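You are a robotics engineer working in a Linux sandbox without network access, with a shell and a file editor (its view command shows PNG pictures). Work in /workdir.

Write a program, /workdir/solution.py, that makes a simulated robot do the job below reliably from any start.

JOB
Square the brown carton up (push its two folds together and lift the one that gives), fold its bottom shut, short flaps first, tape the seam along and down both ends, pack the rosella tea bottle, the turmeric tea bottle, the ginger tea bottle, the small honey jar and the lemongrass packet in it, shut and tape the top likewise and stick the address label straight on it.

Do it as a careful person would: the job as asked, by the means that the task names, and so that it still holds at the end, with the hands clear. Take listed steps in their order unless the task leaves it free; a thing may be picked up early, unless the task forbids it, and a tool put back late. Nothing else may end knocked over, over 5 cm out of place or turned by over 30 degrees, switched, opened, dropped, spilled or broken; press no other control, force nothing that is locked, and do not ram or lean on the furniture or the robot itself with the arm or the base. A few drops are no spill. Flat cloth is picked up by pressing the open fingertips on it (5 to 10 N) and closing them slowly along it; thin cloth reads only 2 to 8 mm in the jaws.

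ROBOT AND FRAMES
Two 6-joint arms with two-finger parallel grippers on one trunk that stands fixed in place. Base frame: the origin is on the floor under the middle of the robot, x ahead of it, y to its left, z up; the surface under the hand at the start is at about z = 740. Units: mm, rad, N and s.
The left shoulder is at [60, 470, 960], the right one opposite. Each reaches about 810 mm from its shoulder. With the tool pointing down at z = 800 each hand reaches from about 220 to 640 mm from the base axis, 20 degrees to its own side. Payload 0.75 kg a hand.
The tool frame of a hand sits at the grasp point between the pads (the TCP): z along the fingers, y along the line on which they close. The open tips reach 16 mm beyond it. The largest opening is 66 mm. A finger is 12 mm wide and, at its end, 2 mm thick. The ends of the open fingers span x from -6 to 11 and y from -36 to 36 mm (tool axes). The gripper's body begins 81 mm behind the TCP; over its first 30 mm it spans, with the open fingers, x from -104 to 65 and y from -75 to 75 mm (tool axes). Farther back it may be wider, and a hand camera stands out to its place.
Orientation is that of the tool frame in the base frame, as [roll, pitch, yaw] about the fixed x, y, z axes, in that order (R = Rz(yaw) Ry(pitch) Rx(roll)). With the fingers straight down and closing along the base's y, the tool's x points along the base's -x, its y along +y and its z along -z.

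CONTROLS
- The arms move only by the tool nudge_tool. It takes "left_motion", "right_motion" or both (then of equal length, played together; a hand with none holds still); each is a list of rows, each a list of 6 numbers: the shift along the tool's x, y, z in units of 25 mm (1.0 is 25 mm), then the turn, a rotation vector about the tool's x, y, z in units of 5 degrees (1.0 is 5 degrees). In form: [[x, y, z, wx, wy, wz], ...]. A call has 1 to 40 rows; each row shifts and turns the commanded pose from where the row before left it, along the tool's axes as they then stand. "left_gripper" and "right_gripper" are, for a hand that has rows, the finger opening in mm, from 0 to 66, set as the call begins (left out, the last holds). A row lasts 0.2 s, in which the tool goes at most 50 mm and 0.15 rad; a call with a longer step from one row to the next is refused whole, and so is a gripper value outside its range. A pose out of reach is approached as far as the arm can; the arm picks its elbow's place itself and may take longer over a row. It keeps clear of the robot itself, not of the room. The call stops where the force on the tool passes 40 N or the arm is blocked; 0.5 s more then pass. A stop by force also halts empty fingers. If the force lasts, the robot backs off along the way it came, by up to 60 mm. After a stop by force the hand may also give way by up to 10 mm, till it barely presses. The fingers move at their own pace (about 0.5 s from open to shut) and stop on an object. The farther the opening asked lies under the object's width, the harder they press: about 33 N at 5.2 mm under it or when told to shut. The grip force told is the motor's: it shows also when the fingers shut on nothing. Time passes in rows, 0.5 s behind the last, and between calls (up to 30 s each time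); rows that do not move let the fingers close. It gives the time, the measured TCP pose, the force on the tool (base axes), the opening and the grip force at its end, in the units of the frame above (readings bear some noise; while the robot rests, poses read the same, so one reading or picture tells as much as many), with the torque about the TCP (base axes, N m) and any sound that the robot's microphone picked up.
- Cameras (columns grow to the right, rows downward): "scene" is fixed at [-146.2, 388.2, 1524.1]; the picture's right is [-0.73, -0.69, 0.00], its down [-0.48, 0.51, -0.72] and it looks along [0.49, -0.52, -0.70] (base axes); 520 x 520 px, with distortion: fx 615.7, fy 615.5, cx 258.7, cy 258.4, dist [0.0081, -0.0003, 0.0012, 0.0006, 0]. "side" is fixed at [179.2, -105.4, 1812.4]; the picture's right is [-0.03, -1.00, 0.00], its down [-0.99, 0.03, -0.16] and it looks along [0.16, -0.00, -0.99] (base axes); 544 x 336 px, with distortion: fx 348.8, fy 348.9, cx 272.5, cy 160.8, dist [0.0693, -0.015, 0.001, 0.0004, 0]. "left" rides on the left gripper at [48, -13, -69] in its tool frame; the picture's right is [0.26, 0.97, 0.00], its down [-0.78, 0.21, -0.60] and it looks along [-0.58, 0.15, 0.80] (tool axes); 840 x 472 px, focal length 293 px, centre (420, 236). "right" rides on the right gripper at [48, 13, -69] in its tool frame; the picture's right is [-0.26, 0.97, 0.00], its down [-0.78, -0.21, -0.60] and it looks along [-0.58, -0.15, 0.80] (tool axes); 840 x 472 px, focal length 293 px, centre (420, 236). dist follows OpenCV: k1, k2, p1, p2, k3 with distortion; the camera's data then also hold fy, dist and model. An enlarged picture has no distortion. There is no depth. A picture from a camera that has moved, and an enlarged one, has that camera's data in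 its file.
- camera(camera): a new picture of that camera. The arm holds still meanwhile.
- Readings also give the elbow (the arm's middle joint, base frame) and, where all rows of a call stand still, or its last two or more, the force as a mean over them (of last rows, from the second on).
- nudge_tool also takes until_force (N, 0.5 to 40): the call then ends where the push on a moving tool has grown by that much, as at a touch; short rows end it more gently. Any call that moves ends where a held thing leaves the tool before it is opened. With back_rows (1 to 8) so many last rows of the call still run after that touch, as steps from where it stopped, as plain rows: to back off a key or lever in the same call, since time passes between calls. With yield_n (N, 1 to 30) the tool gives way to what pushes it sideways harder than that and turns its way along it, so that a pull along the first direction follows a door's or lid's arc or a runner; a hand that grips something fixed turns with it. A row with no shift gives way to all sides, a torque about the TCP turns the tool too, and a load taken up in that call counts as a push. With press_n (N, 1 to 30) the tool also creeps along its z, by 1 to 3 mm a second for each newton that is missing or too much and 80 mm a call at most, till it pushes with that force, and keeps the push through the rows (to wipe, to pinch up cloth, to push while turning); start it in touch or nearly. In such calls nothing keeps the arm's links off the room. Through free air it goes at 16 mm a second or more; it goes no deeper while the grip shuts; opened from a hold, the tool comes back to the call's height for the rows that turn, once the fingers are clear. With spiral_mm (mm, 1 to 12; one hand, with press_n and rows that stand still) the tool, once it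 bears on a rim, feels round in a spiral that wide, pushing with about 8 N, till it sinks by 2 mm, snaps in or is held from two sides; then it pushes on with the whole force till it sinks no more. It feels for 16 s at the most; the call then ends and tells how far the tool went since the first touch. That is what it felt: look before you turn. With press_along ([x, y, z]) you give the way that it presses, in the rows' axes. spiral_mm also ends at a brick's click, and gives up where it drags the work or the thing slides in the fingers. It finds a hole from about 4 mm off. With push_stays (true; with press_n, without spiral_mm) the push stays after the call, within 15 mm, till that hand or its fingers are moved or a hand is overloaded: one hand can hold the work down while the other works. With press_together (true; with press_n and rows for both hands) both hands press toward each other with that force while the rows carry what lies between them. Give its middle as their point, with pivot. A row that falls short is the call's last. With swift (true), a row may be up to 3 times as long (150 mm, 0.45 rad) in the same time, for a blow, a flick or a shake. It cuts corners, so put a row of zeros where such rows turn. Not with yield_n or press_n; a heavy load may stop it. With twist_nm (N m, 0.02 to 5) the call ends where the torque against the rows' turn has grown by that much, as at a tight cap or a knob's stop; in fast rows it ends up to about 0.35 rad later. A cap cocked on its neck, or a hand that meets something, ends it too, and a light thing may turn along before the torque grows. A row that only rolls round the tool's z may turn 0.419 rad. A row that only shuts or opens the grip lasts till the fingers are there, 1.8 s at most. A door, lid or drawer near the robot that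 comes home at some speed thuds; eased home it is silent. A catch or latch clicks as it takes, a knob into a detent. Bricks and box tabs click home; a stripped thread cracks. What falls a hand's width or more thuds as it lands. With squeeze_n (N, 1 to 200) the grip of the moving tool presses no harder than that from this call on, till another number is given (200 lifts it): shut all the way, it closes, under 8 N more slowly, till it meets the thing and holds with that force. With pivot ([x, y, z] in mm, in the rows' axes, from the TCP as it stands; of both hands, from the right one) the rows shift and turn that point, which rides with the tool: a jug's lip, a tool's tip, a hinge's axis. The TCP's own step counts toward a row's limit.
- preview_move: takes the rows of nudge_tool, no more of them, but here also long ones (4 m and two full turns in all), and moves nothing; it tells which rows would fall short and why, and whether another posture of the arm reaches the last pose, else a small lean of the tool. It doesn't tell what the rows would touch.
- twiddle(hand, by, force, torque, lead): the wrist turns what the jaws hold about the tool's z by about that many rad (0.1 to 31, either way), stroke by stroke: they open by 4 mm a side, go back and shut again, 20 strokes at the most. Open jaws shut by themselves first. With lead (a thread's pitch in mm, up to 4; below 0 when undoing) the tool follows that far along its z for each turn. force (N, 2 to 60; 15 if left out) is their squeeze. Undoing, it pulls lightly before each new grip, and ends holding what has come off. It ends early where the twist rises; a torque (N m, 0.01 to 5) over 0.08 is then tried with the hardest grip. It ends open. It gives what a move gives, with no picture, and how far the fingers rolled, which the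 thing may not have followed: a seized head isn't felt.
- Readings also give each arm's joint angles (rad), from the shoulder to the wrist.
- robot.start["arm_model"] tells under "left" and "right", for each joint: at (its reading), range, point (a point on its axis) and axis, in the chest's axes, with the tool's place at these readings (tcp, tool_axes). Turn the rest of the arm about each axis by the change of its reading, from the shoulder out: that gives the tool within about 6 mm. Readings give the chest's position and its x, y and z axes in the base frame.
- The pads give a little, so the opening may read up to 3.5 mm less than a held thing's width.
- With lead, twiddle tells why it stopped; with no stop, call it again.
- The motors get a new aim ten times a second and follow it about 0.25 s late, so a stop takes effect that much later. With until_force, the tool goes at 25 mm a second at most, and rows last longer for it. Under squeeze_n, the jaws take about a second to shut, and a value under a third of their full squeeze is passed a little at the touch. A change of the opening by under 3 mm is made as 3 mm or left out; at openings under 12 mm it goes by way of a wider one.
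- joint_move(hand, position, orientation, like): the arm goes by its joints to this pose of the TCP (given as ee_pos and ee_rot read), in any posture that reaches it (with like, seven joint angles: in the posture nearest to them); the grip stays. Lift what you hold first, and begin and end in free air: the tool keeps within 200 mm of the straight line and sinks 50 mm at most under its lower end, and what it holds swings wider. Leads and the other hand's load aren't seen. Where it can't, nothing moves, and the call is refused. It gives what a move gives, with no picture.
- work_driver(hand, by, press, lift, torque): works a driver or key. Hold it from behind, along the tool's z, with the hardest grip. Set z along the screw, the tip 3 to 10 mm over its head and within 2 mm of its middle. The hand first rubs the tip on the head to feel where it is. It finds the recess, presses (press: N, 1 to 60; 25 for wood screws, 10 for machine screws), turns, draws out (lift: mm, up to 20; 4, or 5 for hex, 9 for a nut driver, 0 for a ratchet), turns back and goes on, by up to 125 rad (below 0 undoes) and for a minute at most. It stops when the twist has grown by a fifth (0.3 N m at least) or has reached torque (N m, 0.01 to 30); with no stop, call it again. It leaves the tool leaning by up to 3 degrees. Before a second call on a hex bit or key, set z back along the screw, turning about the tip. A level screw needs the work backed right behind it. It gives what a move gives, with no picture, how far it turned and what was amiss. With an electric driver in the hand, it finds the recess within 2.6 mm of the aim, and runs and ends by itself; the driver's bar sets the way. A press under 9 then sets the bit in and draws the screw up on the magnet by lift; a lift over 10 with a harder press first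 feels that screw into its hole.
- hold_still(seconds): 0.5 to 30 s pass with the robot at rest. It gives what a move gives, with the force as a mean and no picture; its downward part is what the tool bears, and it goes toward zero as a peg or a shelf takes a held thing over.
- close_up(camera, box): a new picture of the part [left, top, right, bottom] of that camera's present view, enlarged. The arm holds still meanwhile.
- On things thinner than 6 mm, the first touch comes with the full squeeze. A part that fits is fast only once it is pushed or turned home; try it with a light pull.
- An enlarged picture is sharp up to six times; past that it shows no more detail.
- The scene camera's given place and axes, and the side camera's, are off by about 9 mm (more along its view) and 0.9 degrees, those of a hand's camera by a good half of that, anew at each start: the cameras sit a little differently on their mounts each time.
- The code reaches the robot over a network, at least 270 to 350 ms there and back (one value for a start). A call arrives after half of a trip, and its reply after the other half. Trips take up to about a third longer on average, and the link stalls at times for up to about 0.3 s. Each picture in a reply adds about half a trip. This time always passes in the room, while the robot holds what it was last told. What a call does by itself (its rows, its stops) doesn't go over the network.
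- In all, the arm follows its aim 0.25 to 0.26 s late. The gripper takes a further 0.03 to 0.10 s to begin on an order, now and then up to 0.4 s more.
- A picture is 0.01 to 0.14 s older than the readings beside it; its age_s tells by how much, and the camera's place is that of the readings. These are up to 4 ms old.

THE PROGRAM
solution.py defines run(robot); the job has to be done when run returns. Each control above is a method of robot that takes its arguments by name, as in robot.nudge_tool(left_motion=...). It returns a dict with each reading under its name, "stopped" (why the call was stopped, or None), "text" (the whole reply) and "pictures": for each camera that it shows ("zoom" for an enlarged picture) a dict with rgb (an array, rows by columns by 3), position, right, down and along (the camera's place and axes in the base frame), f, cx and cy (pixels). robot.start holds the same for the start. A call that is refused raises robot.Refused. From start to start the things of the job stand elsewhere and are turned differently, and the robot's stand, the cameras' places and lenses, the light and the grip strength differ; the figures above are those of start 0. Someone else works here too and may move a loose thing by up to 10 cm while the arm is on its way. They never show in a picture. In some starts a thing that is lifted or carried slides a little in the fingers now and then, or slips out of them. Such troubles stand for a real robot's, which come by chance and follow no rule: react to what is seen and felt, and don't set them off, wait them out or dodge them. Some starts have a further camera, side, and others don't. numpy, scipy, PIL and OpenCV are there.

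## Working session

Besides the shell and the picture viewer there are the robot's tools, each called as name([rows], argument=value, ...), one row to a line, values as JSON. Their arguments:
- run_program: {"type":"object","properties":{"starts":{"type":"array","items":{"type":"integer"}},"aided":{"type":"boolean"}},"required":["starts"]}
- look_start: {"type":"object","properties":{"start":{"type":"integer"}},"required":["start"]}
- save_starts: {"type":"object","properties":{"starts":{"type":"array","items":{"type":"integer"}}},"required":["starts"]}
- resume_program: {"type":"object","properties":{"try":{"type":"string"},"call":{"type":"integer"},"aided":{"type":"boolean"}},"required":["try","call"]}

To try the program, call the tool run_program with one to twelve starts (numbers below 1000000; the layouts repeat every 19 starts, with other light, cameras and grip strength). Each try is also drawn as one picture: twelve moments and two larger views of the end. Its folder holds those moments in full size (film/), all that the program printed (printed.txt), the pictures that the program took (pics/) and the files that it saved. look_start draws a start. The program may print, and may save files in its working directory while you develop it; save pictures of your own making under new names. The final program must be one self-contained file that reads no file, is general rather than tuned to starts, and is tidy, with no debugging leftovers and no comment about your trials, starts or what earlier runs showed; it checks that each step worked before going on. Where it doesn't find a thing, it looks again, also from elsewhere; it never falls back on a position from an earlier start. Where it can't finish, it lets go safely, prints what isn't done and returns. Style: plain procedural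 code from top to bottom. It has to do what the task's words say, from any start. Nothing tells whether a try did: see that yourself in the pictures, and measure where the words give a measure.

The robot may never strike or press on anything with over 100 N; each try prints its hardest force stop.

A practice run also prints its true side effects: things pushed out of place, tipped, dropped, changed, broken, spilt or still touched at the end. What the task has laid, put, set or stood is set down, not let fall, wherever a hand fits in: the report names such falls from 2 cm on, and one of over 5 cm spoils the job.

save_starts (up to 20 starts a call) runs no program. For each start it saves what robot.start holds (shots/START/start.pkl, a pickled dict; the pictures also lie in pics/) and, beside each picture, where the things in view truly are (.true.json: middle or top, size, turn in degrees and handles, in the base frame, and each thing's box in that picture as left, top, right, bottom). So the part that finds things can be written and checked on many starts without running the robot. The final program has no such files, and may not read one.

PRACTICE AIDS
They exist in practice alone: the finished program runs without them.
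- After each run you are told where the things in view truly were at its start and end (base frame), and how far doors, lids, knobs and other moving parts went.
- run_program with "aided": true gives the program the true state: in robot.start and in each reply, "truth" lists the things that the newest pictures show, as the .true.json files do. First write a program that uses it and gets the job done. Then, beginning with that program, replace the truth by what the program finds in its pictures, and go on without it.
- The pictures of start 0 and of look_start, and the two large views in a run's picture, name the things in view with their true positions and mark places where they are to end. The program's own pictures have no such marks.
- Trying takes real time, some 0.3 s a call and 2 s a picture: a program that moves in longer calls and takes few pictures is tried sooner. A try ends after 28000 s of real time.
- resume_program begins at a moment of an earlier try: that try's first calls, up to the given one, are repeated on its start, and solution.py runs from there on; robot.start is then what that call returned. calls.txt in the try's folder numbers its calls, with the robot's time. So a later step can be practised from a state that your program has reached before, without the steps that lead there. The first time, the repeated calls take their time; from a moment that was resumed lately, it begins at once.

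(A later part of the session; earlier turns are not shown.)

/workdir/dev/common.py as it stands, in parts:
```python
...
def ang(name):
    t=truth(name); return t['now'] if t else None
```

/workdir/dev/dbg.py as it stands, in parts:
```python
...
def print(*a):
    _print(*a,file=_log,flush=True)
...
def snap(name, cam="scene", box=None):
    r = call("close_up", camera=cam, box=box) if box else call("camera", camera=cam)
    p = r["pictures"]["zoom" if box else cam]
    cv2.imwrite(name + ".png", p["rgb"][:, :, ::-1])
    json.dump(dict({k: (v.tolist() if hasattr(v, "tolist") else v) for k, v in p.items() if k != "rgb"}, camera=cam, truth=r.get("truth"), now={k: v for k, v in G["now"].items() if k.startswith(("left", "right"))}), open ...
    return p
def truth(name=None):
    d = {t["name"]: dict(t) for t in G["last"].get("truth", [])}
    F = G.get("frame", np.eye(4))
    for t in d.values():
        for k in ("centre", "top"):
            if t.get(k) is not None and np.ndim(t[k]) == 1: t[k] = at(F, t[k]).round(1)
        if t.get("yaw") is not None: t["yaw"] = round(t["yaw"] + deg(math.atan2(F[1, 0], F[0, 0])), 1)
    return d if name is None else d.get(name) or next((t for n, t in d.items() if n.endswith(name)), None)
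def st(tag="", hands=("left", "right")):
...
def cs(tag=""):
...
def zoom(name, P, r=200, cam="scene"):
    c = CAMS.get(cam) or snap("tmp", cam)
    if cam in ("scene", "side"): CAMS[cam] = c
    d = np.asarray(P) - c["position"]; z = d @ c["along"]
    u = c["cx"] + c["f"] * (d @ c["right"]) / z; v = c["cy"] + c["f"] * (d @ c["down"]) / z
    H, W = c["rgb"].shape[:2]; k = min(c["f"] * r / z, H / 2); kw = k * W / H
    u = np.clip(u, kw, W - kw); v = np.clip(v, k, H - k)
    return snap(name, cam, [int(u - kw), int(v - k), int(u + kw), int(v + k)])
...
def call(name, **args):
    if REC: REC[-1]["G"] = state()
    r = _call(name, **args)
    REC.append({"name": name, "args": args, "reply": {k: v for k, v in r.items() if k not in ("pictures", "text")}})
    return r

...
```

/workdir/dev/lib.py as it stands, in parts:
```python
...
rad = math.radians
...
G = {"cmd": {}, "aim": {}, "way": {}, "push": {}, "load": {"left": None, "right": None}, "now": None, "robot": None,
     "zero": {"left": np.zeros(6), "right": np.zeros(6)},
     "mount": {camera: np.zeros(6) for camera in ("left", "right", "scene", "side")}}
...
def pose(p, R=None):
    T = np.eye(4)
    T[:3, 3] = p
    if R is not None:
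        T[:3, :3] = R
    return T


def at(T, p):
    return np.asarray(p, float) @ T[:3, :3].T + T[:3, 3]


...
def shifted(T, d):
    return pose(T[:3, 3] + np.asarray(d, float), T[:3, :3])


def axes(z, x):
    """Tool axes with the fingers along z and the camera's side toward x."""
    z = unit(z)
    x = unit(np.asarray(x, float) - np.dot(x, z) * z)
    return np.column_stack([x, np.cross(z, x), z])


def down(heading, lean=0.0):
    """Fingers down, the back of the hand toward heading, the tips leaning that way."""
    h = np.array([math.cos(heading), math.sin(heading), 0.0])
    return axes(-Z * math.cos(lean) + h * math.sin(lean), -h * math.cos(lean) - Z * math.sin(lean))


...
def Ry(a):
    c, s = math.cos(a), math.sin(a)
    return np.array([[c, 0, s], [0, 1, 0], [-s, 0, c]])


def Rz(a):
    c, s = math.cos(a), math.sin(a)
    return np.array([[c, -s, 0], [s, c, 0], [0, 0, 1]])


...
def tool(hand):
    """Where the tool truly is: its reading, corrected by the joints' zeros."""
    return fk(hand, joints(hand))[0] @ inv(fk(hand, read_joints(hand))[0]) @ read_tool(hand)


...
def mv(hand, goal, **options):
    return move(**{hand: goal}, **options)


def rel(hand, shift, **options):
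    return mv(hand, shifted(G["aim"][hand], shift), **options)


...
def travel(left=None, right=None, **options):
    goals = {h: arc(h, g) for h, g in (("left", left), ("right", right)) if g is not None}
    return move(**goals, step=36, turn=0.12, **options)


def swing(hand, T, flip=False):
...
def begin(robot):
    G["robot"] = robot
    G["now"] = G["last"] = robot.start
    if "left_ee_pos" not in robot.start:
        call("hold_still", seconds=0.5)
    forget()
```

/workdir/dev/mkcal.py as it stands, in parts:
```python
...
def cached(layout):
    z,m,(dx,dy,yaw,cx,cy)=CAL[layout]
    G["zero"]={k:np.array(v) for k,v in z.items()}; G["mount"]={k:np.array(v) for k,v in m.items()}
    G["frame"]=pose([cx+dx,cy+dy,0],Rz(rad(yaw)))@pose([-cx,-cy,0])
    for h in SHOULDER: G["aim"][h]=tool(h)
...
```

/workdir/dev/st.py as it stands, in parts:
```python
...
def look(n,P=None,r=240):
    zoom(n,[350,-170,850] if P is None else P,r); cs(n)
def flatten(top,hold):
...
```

```bash
cd /workdir/dev && cat cam.py cal.py dbg.py && cat build.sh mkres.py dry.py mont.py && cat e7.py && head -c 1500 cals.py
```

```text
def small(x):
    return pose(x[:3], Rot.from_rotvec(x[3:6]).as_matrix())


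def camera_pose(view, zero, mount):
    camera, T = view["camera"], view["given"]
    if camera in SHOULDER:
        T = fk(camera, view["q"] + zero[camera])[0] @ view["in tool"]
    return T @ small(mount[camera])


def as_view(camera, p):
    R = Rot.from_matrix(np.column_stack([p["right"], p["down"], p["along"]])).as_matrix()
    view = {"camera": camera, "rgb": np.ascontiguousarray(p["rgb"]), "given": pose(p["position"], R),
            "K": np.array([[p["f"], 0, p["cx"]], [0, p.get("fy", p["f"]), p["cy"]], [0, 0, 1.0]]),
            "dist": np.array(p.get("dist", np.zeros(5)), float)}
    if camera in SHOULDER:
        view["q"] = read_joints(camera)
        view["in tool"] = inv(fk(camera, view["q"])[0]) @ view["given"]
    view["T"] = camera_pose(view, G["zero"], G["mount"])
    return view


def picture(camera, box=None):
    if box is None:
        return as_view(camera, call("camera", camera=camera)["pictures"][camera])
    return as_view(camera, call("close_up", camera=camera, box=box)["pictures"]["zoom"])


def project(view, points):
    d = at(inv(view["T"]), points)
    depth = np.maximum(d[..., 2], 1e-3)
    x, y = np.clip(d[..., 0] / depth, -2, 2), np.clip(d[..., 1] / depth, -2, 2)
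    k1, k2, p1, p2, k3 = view["dist"]
    r = np.minimum(x * x + y * y, 1.5)
    s = 1 + r * (k1 + r * (k2 + r * k3))
    x, y = x * s + 2 * p1 * x * y + p2 * (r + 2 * x * x), y * s + p1 * (r + 2 * y * y) + 2 * p2 * x * y
    K = view["K"]
    return np.stack([K[0, 2] + K[0, 0] * x, K[1, 2] + K[1, 1] * y], -1)


def rays(view, pixels):
    """Unit rays in the camera's axes."""
    flat = cv2.undistortPoints(np.asarray(pixels, float).reshape(-1, 1, 2), view["K"], view["dist"])[:, 0]
    d = np.c_[flat, np.ones(len(flat))]
    return d / np.linalg.norm(d, axis=1, keepdims=True)


def close_view(camera, point, radius):
    """An enlarged picture of a fixed camera round a point."""
    view = G["fixed"][camera]
    rows_, columns = view["rgb"].shape[:2]
    u, v = project(view, point)
    h = min(view["K"][0, 0] * radius / at(inv(view["T"]), point)[2], rows_ / 2)
    w = h * columns / rows_
    u, v = np.clip(u, w, columns - w), np.clip(v, h, rows_ - h)
    return picture(camera, [int(u - w), int(v - h), int(u + w), int(v + h)])


def features(view):
    grey = cv2.cvtColor(view["rgb"], cv2.COLOR_RGB2GRAY)
    lit = (cv2.GaussianBlur(grey, (0, 0), 4) > 70).astype(np.uint8)
    points, d = cv2.SIFT_create(1500, contrastThreshold=0.02, enable_precise_upscale=True).detectAndCompute(grey, lit)
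    if len(points) < 2:
        return np.zeros((0, 3)), np.zeros((0, 128))
    return rays(view, [p.pt for p in points]), np.sqrt(d / (d.sum(1, keepdims=True) + 1e-6))


def matches(views):
    """Rows of two views' numbers and the rays along which they see the same spot."""
    found = [features(v) for v in views]
    out = []
    for i, (rays_a, a) in enumerate(found):
        for j, (rays_b, b) in enumerate(found[:i]):
            if len(a) and len(b) and np.linalg.norm(views[i]["T"][:3, 3] - views[j]["T"][:3, 3]) > 40:
                alike = a @ b.T
                n, k = np.arange(len(a)), alike.argmax(1)
                best, mutual = alike[n, k], alike.argmax(0)[k] == n
                alike[n, k] = 0
                good = mutual & (1 - best < 0.64 * (1 - alike.max(1)))
                out.append(np.c_[np.tile([i, j], (good.sum(), 1)), rays_a[good], rays_b[k[good]]])
    return np.vstack(out)


def corrections(x):
    """Joint zeros and camera mounts for 36 unknowns, each in units of its likely size."""
    x = x.reshape(6, 6)
    zero = {h: x[i] * np.radians([1.0, 0.6, 0.6, 3, 3, 3]) for i, h in enumerate(SHOULDER)}
    size = {"left": 0.5, "right": 0.5, "scene": 1, "side": 1}
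    return zero, {c: x[2 + i] * np.repeat([8, rad(0.8)], 3) * k for i, (c, k) in enumerate(size.items())}


def misses(views, pairs, x):
    """By what angle each pair of rays fails to meet, and whether they meet ahead of both cameras."""
    T = np.array([camera_pose(v, *corrections(x)) for v in views])
    A, B = T[pairs[:, 0].astype(int)], T[pairs[:, 1].astype(int)]
    a, b = np.einsum("nij,nj->ni", A[:, :3, :3], pairs[:, 2:5]), np.einsum("nij,nj->ni", B[:, :3, :3], pairs[:, 5:8])
    base = B[:, :3, 3] - A[:, :3, 3]
    na, nb, c = np.cross(base, a), np.cross(base, b), np.cross(a, b)
    depth = np.minimum((nb * c).sum(1), (na * c).sum(1)) / ((c * c).sum(1) + 1e-12)
    return (na * b).sum(1) / np.sqrt((na ** 2 + nb ** 2).sum(1)), depth > 150


def adjust(views):
    """Find the joints' zeros and the cameras' mounts under which all views agree; returns how many rays agree."""
    x, pairs = np.zeros(36), matches(views)
    miss, ahead = misses(views, pairs, x)
    pairs = pairs[ahead & (np.abs(miss) < 0.15)]
    for scale in (0.05, 0.03, 0.02, 0.012, 0.008, 0.005, 0.003, 0.002, 0.002, 0.0015, 0.0015, 0.0015):
        miss, ahead = misses(views, pairs, x)
        weight = ahead / (1 + (miss / scale) ** 2) / scale / 2
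        J = np.array([(misses(views, pairs, x + d)[0] - miss) / 1e-3 for d in np.eye(36) * 1e-3]).T * weight[:, None]
        x -= np.linalg.solve(J.T @ J + np.eye(36), J.T @ (weight * miss) + x)
    G["zero"], G["mount"] = corrections(x)
    for view in views:
        view["T"] = camera_pose(view, G["zero"], G["mount"])
    return int((np.abs(misses(views, pairs, x)[0]) < 0.003).sum())
_log=open("log.txt","w")
_print=print
def print(*a):
    _print(*a,file=_log,flush=True)
import time, pickle, json
np.set_printoptions(precision=1, suppress=True, linewidth=200)
def snap(name, cam="scene", box=None):
    r = call("close_up", camera=cam, box=box) if box else call("camera", camera=cam)
    p = r["pictures"]["zoom" if box else cam]
    cv2.imwrite(name + ".png", p["rgb"][:, :, ::-1])
    json.dump(dict({k: (v.tolist() if hasattr(v, "tolist") else v) for k, v in p.items() if k != "rgb"}, camera=cam, truth=r.get("truth"), now={k: v for k, v in G["now"].items() if k.startswith(("left", "right"))}), open(name + ".json", "w"))
    return p
def truth(name=None):
    d = {t["name"]: dict(t) for t in G["last"].get("truth", [])}
    F = G.get("frame", np.eye(4))
    for t in d.values():
        for k in ("centre", "top"):
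            if t.get(k) is not None and np.ndim(t[k]) == 1: t[k] = at(F, t[k]).round(1)
        if t.get("yaw") is not None: t["yaw"] = round(t["yaw"] + deg(math.atan2(F[1, 0], F[0, 0])), 1)
    return d if name is None else d.get(name) or next((t for n, t in d.items() if n.endswith(name)), None)
def st(tag="", hands=("left", "right")):
    s = f"{tag} t={G['now']['time_s']:.0f}"
    for h in hands:
        T = tool(h); C = G["aim"][h]
        s += f" |{h[0]} {T[:3,3].round().astype(int)} e={T[:3,3]-C[:3,3]} F={force(h).round().astype(int)} g={gap(h):.0f}"
    if G["now"]["stopped"]: s += " STOP " + str(G["now"]["stopped"])[:90]
    extra=[k for k in G["now"] if not k.startswith(("left_","right_","chest","left joints","right joints","stop")) and k not in("stopped","text","time_s","truth","pictures","arm_model")]
    for k in extra: s+=f" <{k}: {G['now'][k]}>"
    print(s)
def cs(tag=""):
    d = truth(); s = tag
    c = d.get("brown carton")
    if c: s += f" C={np.array(c['centre']).astype(int)} {c['yaw']:g}/{c['tilt']}"
    for n, t in sorted(d.items()):
        if "now" in t and t["now"] and "back wall" not in n:
            w = n.split()[2:]
            s += " " + w[0][0] + w[1][0] + f"={t['now']:g}"
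    print(s)

def handview(name, hand, cam="scene", r=130, back=90):
    zoom(name, at(tool(hand), [0, 0, -back]), r, cam)
def zoom(name, P, r=200, cam="scene"):
    c = CAMS.get(cam) or snap("tmp", cam)
    if cam in ("scene", "side"): CAMS[cam] = c
    d = np.asarray(P) - c["position"]; z = d @ c["along"]
    u = c["cx"] + c["f"] * (d @ c["right"]) / z; v = c["cy"] + c["f"] * (d @ c["down"]) / z
    H, W = c["rgb"].shape[:2]; k = min(c["f"] * r / z, H / 2); kw = k * W / H
    u = np.clip(u, kw, W - kw); v = np.clip(v, k, H - k)
    return snap(name, cam, [int(u - kw), int(v - k), int(u + kw), int(v + k)])
CAMS = {}
REC = []
_call = call
def call(name, **args):
    if REC: REC[-1]["G"] = state()
    r = _call(name, **args)
    REC.append({"name": name, "args": args, "reply": {k: v for k, v in r.items() if k not in ("pictures", "text")}})
    return r

def state():
    import copy
    return copy.deepcopy({k: v for k, v in G.items() if k not in ("robot", "now", "last")})
#!/bin/sh
# usage: build.sh exp.py  -> solution.py
cd /workdir/dev; cat lib.py cam.py dbg.py cals.py "$@" tail.py > ../solution.py; python3 -m py_compile ../solution.py
#!/usr/bin/env python3
"""mkres.py run start call -> res.py holding the program's state after that call of that try"""
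import sys,pickle,base64,glob
run,start,n=map(int,sys.argv[1:4])
d=glob.glob(f'/workdir/runs/{run:03d}_start{start}*')[0]
R=pickle.load(open(d+'/rec.pkl','rb'))
total=len(open(d+'/calls.txt').read().strip().splitlines())
i=n-1-(total-len(R))
print(d,'calls',total,'rec',len(R),'index',i,R[i]['name'])
assert i>=0
now=next((r['reply'] for r in R[i::-1] if 'left_ee_pos' in r['reply']),None)
open('/workdir/dev/res.py','w').write(f'''
def resume(robot):
    import base64
    g,now=pickle.loads(base64.b64decode({base64.b64encode(pickle.dumps((R[i]['G'],now)))!r}))
    G.update(g); G["robot"]=robot; G["last"]=robot.start; G["now"]=robot.start if "left_ee_pos" in robot.start else now
''')
#!/usr/bin/env python3
"""dry.py [run start call | start]: kinematic dry run of ../solution.py with frozen truth"""
import sys,pickle,glob,os,numpy as np,json,runpy
sys.path.insert(0,'/workdir/dev')
from lib import *
a=list(map(int,sys.argv[1:]))
class R:
    class Refused(Exception): pass
    def __init__(s):
        st=a[1] if len(a)==3 else a[0]
        try: s0=pickle.load(open(f'/workdir/shots/{st}/start.pkl','rb'))
        except FileNotFoundError: s0=pickle.load(open(f'/workdir/shots/{st%19}/start.pkl','rb'))
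        s.pics=s0['pictures']; s.now={k:v for k,v in s0.items() if k!='pictures'}; s.truth={}
        from lay import things
        s.truth=things(st%19); s.start=dict(s0,truth=list(s.truth.values()))
        if len(a)==3:
            d=glob.glob(f'/workdir/runs/{a[0]:03d}_start{a[1]}')[0]; REC=pickle.load(open(d+'/rec.pkl','rb'))
            i=a[2]-1-(len(open(d+'/calls.txt').read().strip().splitlines())-len(REC))
            for r in REC[:i+1]:
                if 'left_ee_pos' in r['reply']: s.now=dict(r['reply'])
                s.truth.update({t['name']:t for t in r['reply'].get('truth',[])})
            s.start=dict(s.now,truth=list(s.truth.values()))
        s.T={h:pose(s.now[h+'_ee_pos'],Rot.from_euler('xyz',s.now[h+'_ee_rot']).as_matrix()) for h in SHOULDER}
        if len(a)==3: s.T=dict(REC[i]['G']['cmd'])
        s.q={h:np.delete(np.array(s.now[h+'_joint angles']),2) for h in SHOULDER}; s.n=0
    def reply(s,dt):
        s.n+=1; r=s.now=dict(s.now,stopped=None,truth=list(s.truth.values())); r['time_s']+=dt
        for h in SHOULDER:
            r[h+'_ee_pos']=list(s.T[h][:3,3]); r[h+'_ee_rot']=list(Rot.from_matrix(s.T[h][:3,:3]).as_euler('xyz')); r[h+'_joint angles']=list(np.insert(s.q[h],2,0))
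        return r
    def nudge_tool(s,**k):
        for h in SHOULDER:
            for row in k.get(h+'_motion',[]):
                n=len(k[h+'_motion']); row=np.array(row)
                if np.linalg.norm(row[:3])>2 or np.linalg.norm(row[3:])*rad(5)>0.15: print('DRY: row too long',row)
                s.T[h]=s.T[h]@pose(row[:3]*25,Rot.from_rotvec(row[3:]*rad(5)).as_matrix())
                q=follow(h,[s.T[h]],s.q[h],0)
                if q is None: print('DRY: unreachable',h,s.T[h][:3,3].round())
                else: s.q[h]=q[0]
            if h+'_gripper' in k: s.now[h+'_finger_gap']=k[h+'_gripper']
        return s.reply(1+0.2*n)
    def joint_move(s,hand,position,orientation,like):
        s.T[hand]=pose(position,Rot.from_euler('xyz',orientation).as_matrix()); s.q[hand]=np.delete(like,2); return s.reply(3)
    def hold_still(s,seconds): return s.reply(seconds)
    def camera(s,camera): return {'pictures':{camera:s.pics[camera]},'truth':list(s.truth.values())}
    def close_up(s,camera,box): return {'pictures':{'zoom':s.pics[camera]},'truth':list(s.truth.values())}
os.makedirs('/tmp/dry',exist_ok=True); r=R(); os.chdir('/tmp/dry')
m=runpy.run_path('/workdir/solution.py'); m['run'](r)
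L=open('log.txt').read().splitlines(); print('dry: calls',r.n,'time %.0f'%r.now['time_s'],'| last:',L[-1][:500] if L else '')
#!/usr/bin/env python3
"""mont.py [-c cols] [-w width] [-r run] names... -> /tmp/a.png ; name[:l,t,r,b]"""
import sys,glob,cv2,numpy as np,argparse,os
ap=argparse.ArgumentParser(); ap.add_argument('-c',type=int,default=3); ap.add_argument('-w',type=int,default=500); ap.add_argument('-r',default=None); ap.add_argument('-s',default=None); ap.add_argument('-o',default='/tmp/a.png'); ap.add_argument('n',nargs='*')
a=ap.parse_args()
runs=sorted(glob.glob('/workdir/runs/*'),key=lambda p:int(os.path.basename(p).split('_')[0]))
num=lambda r:int(os.path.basename(r).split('_')[0])
n0=num(runs[-1]) if a.r is None else int(a.r)
ds=[r for r in runs if num(r)==n0 and (a.s is None or r.endswith('start'+a.s))]; d=ds
ims=[]
for n in a.n or ['*']:
    n,_,box=n.partition(':')
    for f in sorted(glob.glob(n) if n.startswith('/') else sum((glob.glob(f'{d}/{n}.png') for d in ds),[])):
        if f.endswith('film.png') and n=='*': continue
        im=cv2.imread(f)
        if box:
            l,t,r,b=map(int,box.split(',')); im=im[t:b,l:r]
        im=cv2.resize(im,(a.w,round(im.shape[0]*a.w/im.shape[1])),interpolation=cv2.INTER_AREA if im.shape[1]>a.w else cv2.INTER_CUBIC)
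        cv2.putText(im,(f.split('start')[-1].split('/')[0]+' ' if len(ds)>1 else '')+os.path.basename(f)[:-4],(4,18),0,.6,(255,255,0),2); ims.append(im)
rows=[]
for i in range(0,len(ims),a.c):
    r=ims[i:i+a.c]; h=max(x.shape[0] for x in r)
    r=[np.pad(x,((0,h-x.shape[0]),(0,0),(0,0))) for x in r]+[np.zeros((h,a.w,3),np.uint8)]*(min(a.c,len(ims))-len(r))
    rows.append(np.hstack(r))
cv2.imwrite(a.o,np.vstack(rows)); print(d,len(ims))
def exact():
    swing('left',pose([330,150,950],down(rad(-60)))); swing('right',pose([350,-300,950],down(rad(60))))
    C=CF()
    RL=down(rad(-90),rad(15)); RR=down(rad(90),rad(20))
    travel(left=tip(at(C,[-122,0,0]),870,RL),right=tip(at(C,[277,0,0]),790,RR),grip=50); st('over')
    mv('left',tip(at(C,[-122,0,0]),741,RL),step=10,push=[0,0,-15]); st('l',['left'])
    T=tip(at(C,[277,0,0]),741.5,RR); dz=feel('right',T,5); st('touch',['right'])
    for hover in (6.5,8,5):
        C=CF()
        mv('right',tip(at(C,[275,0,0]),741.5+dz+hover,RR),step=6); st('hov',['right'])
        rel('right',[0,12,0],step=4); st('in',['right'])
        e=T[2,3]+dz+hover-tool('right')[2,3]
        mv('right',tip(at(C,[246,0,0]),741.5+dz+hover+e,RR),step=4,push=[0,3,0]); st('in',['right']); cs()
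        snap(f'r{hover}','right',[300,120,540,255])
        rel('right',[0,0,0],push=[0,15,0],rest=2); st('push'); cs()
        rel('right',[0,0,15],push=[0,22,0],step=3); st('lift'); cs()
        rel('right',[0,0,5],push=[0,30,0],step=2); st('lift'); cs()
        if truth('left wall')['now']>4: break
        rel('right',[0,0,-18],push=[0,3,0],step=5); rel('right',[0,-35,0],step=8)
    zoom('z1',at(C,[75,0,30]),220); cs()
def sandwich():
    swing('left',pose([330,150,950],down(rad(-60)))); swing('right',pose([350,-300,950],down(rad(60))))
    R=down(0)
    travel(right=tip(at(CF(),[50,0,0]),790,R),grip=66)
    mv('right',tip(at(CF(),[50,0,0]),752,R),step=10,push=[0,0,-10]); rel('right',[50,30,0],step=10,push=[0,0,-10]); st('drag',['right']); rel('right',[0,0,70])
    C=CF()
    RL=down(rad(-80),rad(30)); RR=down(rad(90),rad(12))
    travel(left=tip(at(C,[20,-20,0]),850,RL),right=tip(at(C,[274,-124,0]),790,RR),grip={'left':66,'right':0})
    mv('left',tip(at(C,[20,-20,0]),753,RL),step=10,push=[0,0,-22]); st('l',['left'])
    T=tip(at(C,[274,-124,0]),741,RR); dz=feel('right',T,5); st('touch',['right'])
    mv('right',tip(at(C,[272,-124,0]),741+dz+2.5,RR),step=6); st('hov',['right'])
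    mv('right',tip(at(C,[259,-124,0]),741+dz+2.5,RR),step=4,push=[0,6,0]); st('in',['right'])
    cs(); snap('r0','right',[300,120,540,255])
    T0=G['aim']['right']
    for a in (5,10,20,35,50,65):
        mv('right',shifted(T0,[62*(1-math.cos(rad(a))),0,62*math.sin(rad(a))]),step=5,push=[0,8,0]); st(f'a{a}',['right']); cs()
    zoom('z1',at(C,[160,-60,30]),180); cs()
    rel('right',[0,-35,0],step=10); cs('released')
    call('hold_still',seconds=5); zoom('z2',at(C,[160,-60,30]),180); cs()
def gun_test():
    R=down(0)
    travel(left=pose([330,200,950],R),right=pose([400,-520,950],R),grip=66)
    snap('g0','right')
    g=truth('tape gun')
    T=pose(g['centre'],Rz(rad(g['yaw'])))
    R=down(rad(g['yaw']))
    p=at(T,[-105,-17,0])
    swing('right',pose(p+[0,0,70],R))
    mv('right',pose(p,R),step=10); st('at',['right'])
    rel('right',[0,0,0],grip=0,rest=4)
    nose=at(T,[153,-17,-29]); ax=T[:3,1]
    mv('right',[pose(nose+rotv(ax,rad(a))@(p-nose),R) for a in range(10,71,10)],step=15)
    G['load']['right']=(4.5,[0,0,125])
    rel('right',[0,0,80],step=15)
    z=G['aim']['right'][2,3]
    mv('right',pose([363,-160,z],down(0,rad(16))),step=20,rest=4)
    mv('right',pose([363,-160,z],down(0)),step=20,rest=2); snap('tmp'); gs('over')
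    lean=truth('tape gun')['tilt']-90
    mv('right',pose([363,-160,z],down(0,rad(lean))),step=20,rest=2); gs('level')
    W=pose([280,40,920],down(rad(-80),rad(55))); travel(left=W)
    dz=906-truth('tape gun')['centre'][2]
    F=[0,0,-8]
    rel('right',[0,0,dz],step=5,push=F); gs('press')
    rel('right',[0,-50,0],step=5,push=F); gs('roll')
    zoom(f'h1',[363,-220,800],150)
    P=at(G['aim']['right'],[0,0,246])+[0,-33,0]
    def pitch(a,d=(0,0,0),push=F):
        nonlocal P
        T0=G['aim']['right']; n=8
        mv('right',[pose(P+np.array(d)*k/n+Rx(rad(a*k/n))@(T0[:3,3]-P),Rx(rad(a*k/n))@T0[:3,:3]) for k in range(1,n+1)],step=12,push=push); P=P+d
    pitch(40); gs('lean'); pitch(0,(0,-50,0)); gs('roll'); zoom(f'h2',[363,-240,800],150); snap('i2','left',[300,20,600,190])
    pitch(-40); pitch(0,(0,-30,0)); pitch(-20); gs('lean-'); pitch(0,(0,-50,0)); gs('roll'); zoom(f'h3',[363,-280,800],150); snap('i3','left',[300,20,600,190])
    pitch(20,(0,-40,40),None); zoom(f'h4',[363,-280,800],150); gs('up'); cs()
def run(robot):
    n=start_no(robot)
    begin(robot)
    {14:exact,33:sandwich,6:gun_test}[n]()
CAL={14: ({'left': [-0.03577, -0.00328, 0.00181, 0.0929, -0.00812, 0.0081], 'right': [0.00083, 0.00222, -0.00185, 0.00065, -0.02338, 0.03104]}, {'left': [2.07114, 3.35999, -7.05478, -0.00427, 0.0052, 0.00043], 'right': [0.34668, -2.1525, -6.79435, -0.00574, 0.00051, 0.00453], 'scene': [-1.05047, -8.17977, 0.16444, -0.01654, 0.0001, -0.00105], 'side': [2.38048, 0.30619, -4.03339, 0.00065, 0.00249, -0.01078]}, (4, -0.5, 0.85, 363, -115)), 0: ({'left': [-0.01133, 0.009, -0.0041, -0.03112, 0.06312, -0.02733], 'right': [-0.00546, -0.00238, -0.0035, 0.0693, -0.0182, 0.00838]}, {'left': [-1.02377, -3.81881, 5.26763, 0.00408, -0.00369, -0.00317], 'right': [3.45837, 2.37468, 11.58066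, -0.01343, 0.00134, 4e-05], 'scene': [7.27948, -2.52826, -13.05375, -0.00254, -0.00438, -0.02308], 'side': [-7.62794, -1.34122, 2.02194, 0.01601, -0.00472, -0.01637]}, (-1.8, 8.8, 0.83, 400, 0)), 10: ({'left': [0.04693, 0.01402, -0.01464, -0.0775, -0.05207, 0.02834], 'right': [-0.02375, 0.00329, -0.004, 0.00541, 0.04082, -0.03552]}, {'left': [2.39932, -1.08541, -0.10896, 0.00281, 0.00206, 0.00095], 'right': [4.72751, 0.37129, -0.6613, -0.00209, 0.00085, -8e-05], 'scene': [-21.8334, 8.58643, -16.47084, -0.00571, 0.00643, 0.01865], 'side': [-6.06249, 6.62376, -2.31588, 0.01013, 0.00261, 0.02787]}, (0, 0, 0, 0, 0)), 5: ({'left': [-0.00882, 0.00962, -0.00603, 0.01308, 0.04544, 0.02409], 'right': [0.00224, 0.00202, 0.00382, 0.00076, 0.01759, 0.03952]}, {'left': [10.91215, -0.92789, -2.12503, -0.00046, -0.0092,# NOTES (dev only)
```

```bash
cd /workdir/dev && ./log 42 | tail -20 && ls /workdir/runs/042_start14 && cat tail.py && sed -n 1,200p e14.py | cut -c1-220 && tail -c 900 cals.py
```

```text
## /workdir/runs/042_start14
above t=72 |l [199 -170 1010] e=[-3.3 -0.2 -1.9] F=[1 12 1] g=40 |r [342 -420 1014] e=[-2.4 0.8 0.3] F=[1 0 -3] g=0
before t=75 |l [200 -170 900] e=[-2.4 -0.2 -1.7] F=[0 8 3] g=40 |r [342 -420 1014] e=[-2.4 0.8 0.3] F=[1 0 -4] g=0
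in t=77 |l [236 -195 895] e=[-3.2 -0.2 -0.5] F=[0 13 5] g=40 |r [342 -420 1014] e=[-2.4 0.8 0.3] F=[1 0 -3] g=0
 C=[369 -203 742] -93.2/0 bb=0.1 bt=0.1 lw=84.9 rw=84.9
pinch t=79 |l [237 -197 899] e=[-2.1 -2. 3.5] F=[1 8 6] g=3 |r [342 -420 1014] e=[-2.4 0.8 0.3] F=[1 0 -4] g=0
z0 C=[369 -203 742] -93.2/0 bb=-3.8 bt=0.1 lw=84.2 rw=84.2
1 t=82 |l [241 -195 926] e=[1.9 -0. 1.2] F=[1 -14 -5] g=2 |r [342 -420 1014] e=[-2.4 0.8 0.3] F=[1 0 -4] g=0
z1 C=[354 -200 757] -93.2/7 bb=-3 bt=0.1 lw=84.5 rw=84.5
5 t=86 |l [294 -109 1063] e=[1.3 1.6 1.] F=[0 -2 -6] g=2 |r [342 -420 1014] e=[-2.4 0.8 0.3] F=[1 0 -4] g=0
z5 C=[258 -109 864] -91.2/50 bb=-0.3 bt=0.1 lw=84.5 rw=84.5
10 t=90 |l [388 1 1039] e=[1.3 1.3 -0.7] F=[-10 10 -6] g=2 |r [342 -420 1014] e=[-2.4 0.8 0.3] F=[1 1 -3] g=0
z10 C=[214 0 927] -89.2/97 bb=-2.5 bt=0.1 lw=84.5 rw=84.5
down t=93 |l [388 1 1012] e=[0.8 0.5 1.6] F=[11 -13 1] g=2 |r [342 -420 1014] e=[-2.4 0.8 0.3] F=[2 1 -3] g=0
 C=[215 0 899] -89.2/97 bb=-2.6 bt=0.1 lw=84.5 rw=84.5
z11 C=[220 0 881] -89.2/90 bb=-1.4 lw=84.3 rw=84.3
{'name': 'brown carton', 'centre': array([220.3, -0.7, 881.]), 'size': [220.0, 131.0, 4.0], 'yaw': -89.2, 'tilt': 90, 'foot_top_z': [816.0, 947.0]} {'name': 'brown carton inside', 'top': array([297.3, 0.5, 941.]), 'size': [208.0, 138.0], 'yaw': -89.2}
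calls.txt
film
film.png
l0.json
l0.png
log.txt
pics
printed.txt
rec.pkl
solution.py
tmp.json
tmp.png
z0.json
z0.png
z1.json
z1.png
z10.json
z10.png
z11.json
z11.png
z5.json
z5.png

_run = run
def run(robot):
    try:
        _run(robot)
    except Exception:
        import traceback
        print([l.strip()[:150] for l in traceback.format_exc().splitlines() if not set(l)<=set(" ~^") and 'File' not in l][3:], G.get("why"))
    if REC: REC[-1]["G"] = state()
    pickle.dump(REC, open("rec.pkl", "wb"))
TOUR={'left': [[0.68, -0.02, 1.79, -0.0, 1.37, 0.16], [1.12, 0.3, 0.87, 0.07, 2.04, 0.69], [-0.26, 0.4, 1.69, 0.63, 1.96, -0.51], [1.22, 0.1, 0.98, -0.69, 1.53, -2.04], [1.07, 0.07, 2.42, -1.96, 0.99, 0.02], [0.84, 0.75,
def run(robot):
    begin(robot)
    for h in TOUR: swing(h,fk(h,np.array(TOUR[h][0]))[0])
    for i in range(len(TOUR['left'])):
        if i: travel(**{h:fk(h,np.array(TOUR[h][i]))[0] for h in TOUR})
        st(i)
        if i<19:
            snap(f'l{i:02d}','left'); snap(f'r{i:02d}','right')
        if i in (0,5,9,15):
            snap(f'scene{i:02d}','scene'); snap(f'side{i:02d}','side')
        if i==15:
            for c in('scene','side'):
                zoom(f'z{c}A',[650,-200,850],300,c); zoom(f'z{c}B',[400,50,770],300,c); zoom(f'z{c}C',[380,-400,750],300,c)
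51, 0.37129, -0.6613, -0.00209, 0.00085, -8e-05], 'scene': [-21.8334, 8.58643, -16.47084, -0.00571, 0.00643, 0.01865], 'side': [-6.06249, 6.62376, -2.31588, 0.01013, 0.00261, 0.02787]}, (0, 0, 0, 0, 0)), 5: ({'left': [-0.00882, 0.00962, -0.00603, 0.01308, 0.04544, 0.02409], 'right': [0.00224, 0.00202, 0.00382, 0.00076, 0.01759, 0.03952]}, {'left': [10.91215, -0.92789, -2.12503, -0.00046, -0.0092, -0.0097], 'right': [0.90271, 3.09193, -3.18542, 0.00475, 0.00295, 0.00103], 'scene': [-7.17714, -10.28346, -9.36829, 0.00342, -0.01185, -0.00752], 'side': [2.98264, 4.01711, 2.57619, 0.00572, 0.00231, -0.00199]}, (0, 0, 0, 0, 0))}
def cached(layout):
    z,m,(dx,dy,yaw,cx,cy)=CAL[layout]
    G["zero"]={k:np.array(v) for k,v in z.items()}; G["mount"]={k:np.array(v) for k,v in m.items()}
    G["frame"]=pose([cx+dx,cy+dy,0],Rz(rad(yaw)))@pose([-cx,-cy,0])
    for h in SHOULDER: G["aim"][h]=tool(h)
```

View /workdir/start0/pics/000_scene.png

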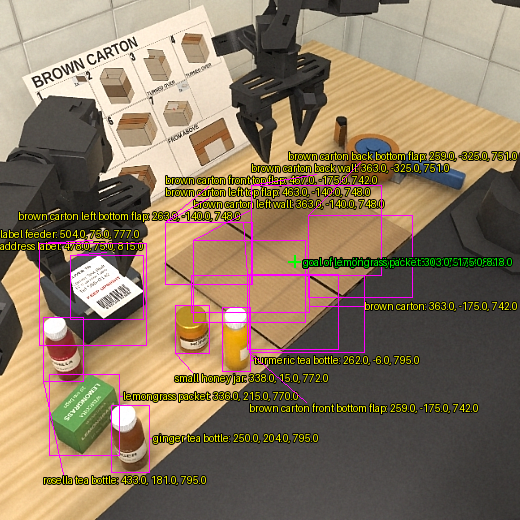

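View /workdir/runs/042_start14/z11.png

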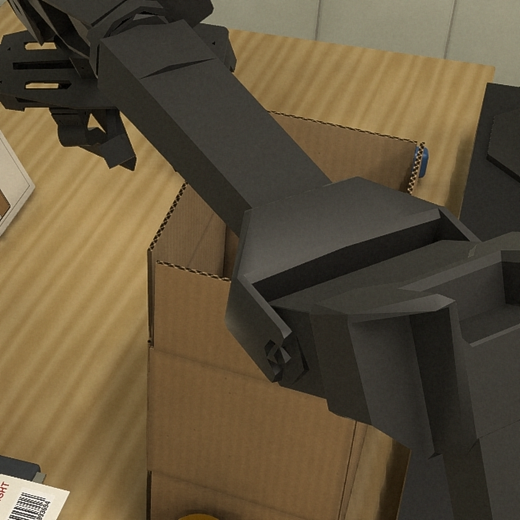

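```bash
cd /workdir/dev && cat > up.py <<'E'
WORK=pose([340,-120,947],Rz(rad(64.5)))
def standup(W=WORK):
    t=truth('brown carton'); yaw=rad(t['yaw']+90); th=rad(ang('left wall') or 90)
    c0=np.array(t['centre'])+Rz(yaw)@[0,-150*math.cos(th),76]
    de=rad(30); R0=Ry(rad(10))@axes([math.cos(de),-math.sin(de),0],Y)
    def hand(c,yaw,phi,back=0):
        B=pose(c,Rz(yaw)@Ry(phi)); return B@pose([-130,15,77],R0)@pose([0,0,-back])
    rel('left',[0,20,130]); rel('right',[-40,-120,80])
    travel(left=shifted(hand(c0,yaw,0,45),[0,0,110]),grip=40)
    mv('left',hand(c0,yaw,0,45),step=12)
    mv('left',hand(c0,yaw,0),step=8)
    rel('left',[0,0,0],grip=0,rest=4); st('pinch',['left']); cs()
    G['load']['left']=(1.1,[0,0,110])
    goal=W[:3,3]*[1,1,0]; y1=math.atan2(W[1,0],W[0,0]); path=[]
    for k in range(0,10):
        phi=rad(83*k/9); s=k/9
        c=c0*(1-s)+goal*s; c[2]=740+78*math.cos(phi+0.1)+140*math.sin(phi+0.1)+30
        path.append(hand(c,yaw+(y1-yaw)*s,phi))
    mv('left',path,step=15,turn=0.08); st('carried',['left']); cs()
    mv('left',hand(goal+[0,0,880],y1,rad(83)),step=6); st('down',['left']); cs()
    G['load']['left']=None
    rel('left',[0,0,0],grip=30,rest=4); mv('left',hand(goal+[0,0,880],y1,rad(83),60),step=10); look('z11'); print(truth('brown carton'),truth('inside'))
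E
cat > e23.py <<'E'
def run(robot):
    begin(robot); cached(14)
    snap('tmp','side')
    swing('right',pose([300,-450,1000],down(0)))
    for g in (66,0):
        for n,R in (('a',axes([1,-1,0],Z)),('b',axes([1,-1,0],[1,1,0]))):
            swing('left',pose([380,-150,1150],R)); rel('left',[0,0,0],grip=g,rest=4)
            zoom(f'h{n}{g}',at(tool('left'),[0,0,-90]),170,'side')
    call('hold_still',seconds=0.5)
    flatten(134,1)
    standup()
E
./build.sh common.py sq.py st.py up.py e23.py && ./dry.py 14
```

```text
dry: calls 46 time 105 | last: ["mv('left',path,step=15,turn=0.08); st('carried',['left']); cs()", 'return move(**{hand: goal}, **options)', 'raise Trouble(f"the {h} hand cannot reach {np.round(poses[h][-1][:3, 3])}")', '<run_path>.Trouble: the left hand cannot reach [ 353.  -59. 1050.]'] None
```

```bash
cd /workdir/dev && python3 - <<'E'
import re
s=open('up.py').read()
s=s.replace("""        c=c0*(1-s)+goal*s; c[2]=740+78*math.cos(phi+0.1)+140*math.sin(phi+0.1)+30
        path.append(hand(c,yaw+(y1-yaw)*s,phi))
""","""        w=min(1,2*s); c=c0*(1-w)+np.array([330,-50,0])*w; c[2]=740+78*math.cos(phi+0.1)+140*math.sin(phi+0.1)+25
        path.append(hand(c,yaw*(1-s),phi))
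    for s in (0.25,0.5,0.75,1): path.append(hand(np.array([330,-50,0])*(1-s*s)+goal*s*s+[0,0,900],y1*s,phi))
""")
open('up.py','w').write(s)
E
./build.sh common.py sq.py st.py up.py e23.py && ./dry.py 14
```

```text
dry: calls 51 time 123 | last: {'name': 'brown carton', 'centre': array([366.4, -75.5, 742. ]), 'size': [220.0, 131.0, 4.0], 'yaw': -89.2, 'tilt': 0, 'foot_top_z': [740.0, 743.0], 'box': [184, 37, 299, 153]} {'name': 'brown carton inside', 'top': array([306.4, -76.4, 818. ]), 'size': [208.0, 138.0], 'yaw': -89.2}
```

run_program(starts=[14], aided=true)

```text
start 14: the program ran to its end; ended at 119 s after 59 calls; force stops 0; side effects: none; picture: runs/043_start14/film.png
truly, at the start (base frame, mm): brown carton middle [363.0, -75.0, 742.0], turned -90.0 degrees; rosella tea bottle middle [421.0, 278.0, 795.0], turned 113.0 degrees; brown carton inside top [303.0, -75.0, 818.0], turned -90.0 degrees; turmeric tea bottle middle [247.0, 180.0, 795.0], turned -92.0 degrees; ginger tea bottle middle [251.0, 255.0, 795.0], turned -106.0 degrees; small honey jar middle [316.0, 140.0, 772.0], turned 88.0 degrees; lemongrass packet middle [334.0, 259.0, 770.0], turned 87.0 degrees; address label middle [478.0, 175.0, 815.0], turned -90.0 degrees; brown carton left wall middle [363.0, -40.0, 748.0], turned to 2.0 degrees (shut 90.0, open 0.0); brown carton left bottom flap middle [263.0, -40.0, 748.0], turned to 0.0 degrees (shut 90.0, open 0.0); brown carton front bottom flap middle [259.0, -75.0, 742.0], turned to 0.0 degrees (shut 90.0, open 0.0); brown carton left top flap middle [463.0, -40.0, 748.0], turned to 0.0 degrees (shut 90.0, open 0.0); brown carton front top flap middle [467.0, -75.0, 742.0], turned to 0.0 degrees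 (shut 90.0, open 0.0); brown carton back wall middle [363.0, -225.0, 751.0], turned to 178.0 degrees (shut 90.0, open 0.0); brown carton back bottom flap middle [259.0, -225.0, 751.0], turned to 0.0 degrees (shut 90.0, open 0.0); brown carton back top flap middle [467.0, -225.0, 751.0], turned to 0.0 degrees (shut 90.0, open 0.0)
truly, at the end (base frame, mm): brown carton middle [282.0, -200.0, 881.0], turned -26.0 degrees; rosella tea bottle middle [421.0, 278.0, 795.0], turned 113.0 degrees; brown carton inside top [315.0, -131.0, 941.0], turned -26.0 degrees; turmeric tea bottle middle [247.0, 180.0, 795.0], turned -92.0 degrees; ginger tea bottle middle [251.0, 255.0, 795.0], turned -106.0 degrees; small honey jar middle [316.0, 140.0, 772.0], turned 88.0 degrees; lemongrass packet middle [334.0, 259.0, 770.0], turned 87.0 degrees; address label middle [478.0, 175.0, 815.0], turned -90.0 degrees; brown carton back bottom flap middle [365.0, -70.0, 985.0], turned to -1.3 degrees (shut 90.0, open 0.0); brown carton left bottom flap middle [223.0, -86.0, 981.0], turned to -0.0 degrees (shut 90.0, open 0.0); brown carton front bottom flap middle [282.0, -200.0, 985.0], turned to 0.0 degrees (shut 90.0, open 0.0); brown carton right bottom flap middle [424.0, -184.0, 981.0], turned to 0.0 degrees (shut 90.0, open 0.0); brown carton back wall middle [365.0, -71.0, 881.0], turned to 97.1 degrees (shut 90.0, open 0.0); brown carton left wall middle [223.0, -86.0, 881.0], turned to 82.9 degrees (shut 90.0, open 0.0); blue tape gun middle [372.0, -471.0, 769.0], turned 10.0 degrees; brown carton right wall middle [424.0, -184.0, 881.0], turned to 82.9 degrees (shut 90.0, open 0.0)
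truly, parts that move: brown carton left wall turns from 90 (shut) to 0 (open) degrees: 2 at the start, 2 to 135 on the way, 82.9 at the end; brown carton left bottom flap turns from 90 (shut) to 0 (open) degrees: 0 at the start, 0 to 0 on the way, -0 at the end; brown carton front bottom flap turns from 90 (shut) to 0 (open) degrees: 0 at the start, 0 to 0 on the way, 0 at the end; brown carton left top flap turns from 90 (shut) to 0 (open) degrees: 0 at the start, 0 to 0 on the way, 0 at the end; brown carton front top flap turns from 90 (shut) to 0 (open) degrees: 0 at the start, 0 to 0 on the way, 0 at the end; brown carton back wall turns from 90 (shut) to 0 (open) degrees: 178 at the start, 45 to 178 on the way, 97.1 at the end; brown carton back bottom flap turns from 90 (shut) to 0 (open) degrees: 0 at the start, -4.6 to 0 on the way, -1.3 at the end; brown carton back top flap turns from 90 (shut) to 0 (open) degrees: 0 at the start, 0 to 0.3 on the way, 0.3 at the end
```

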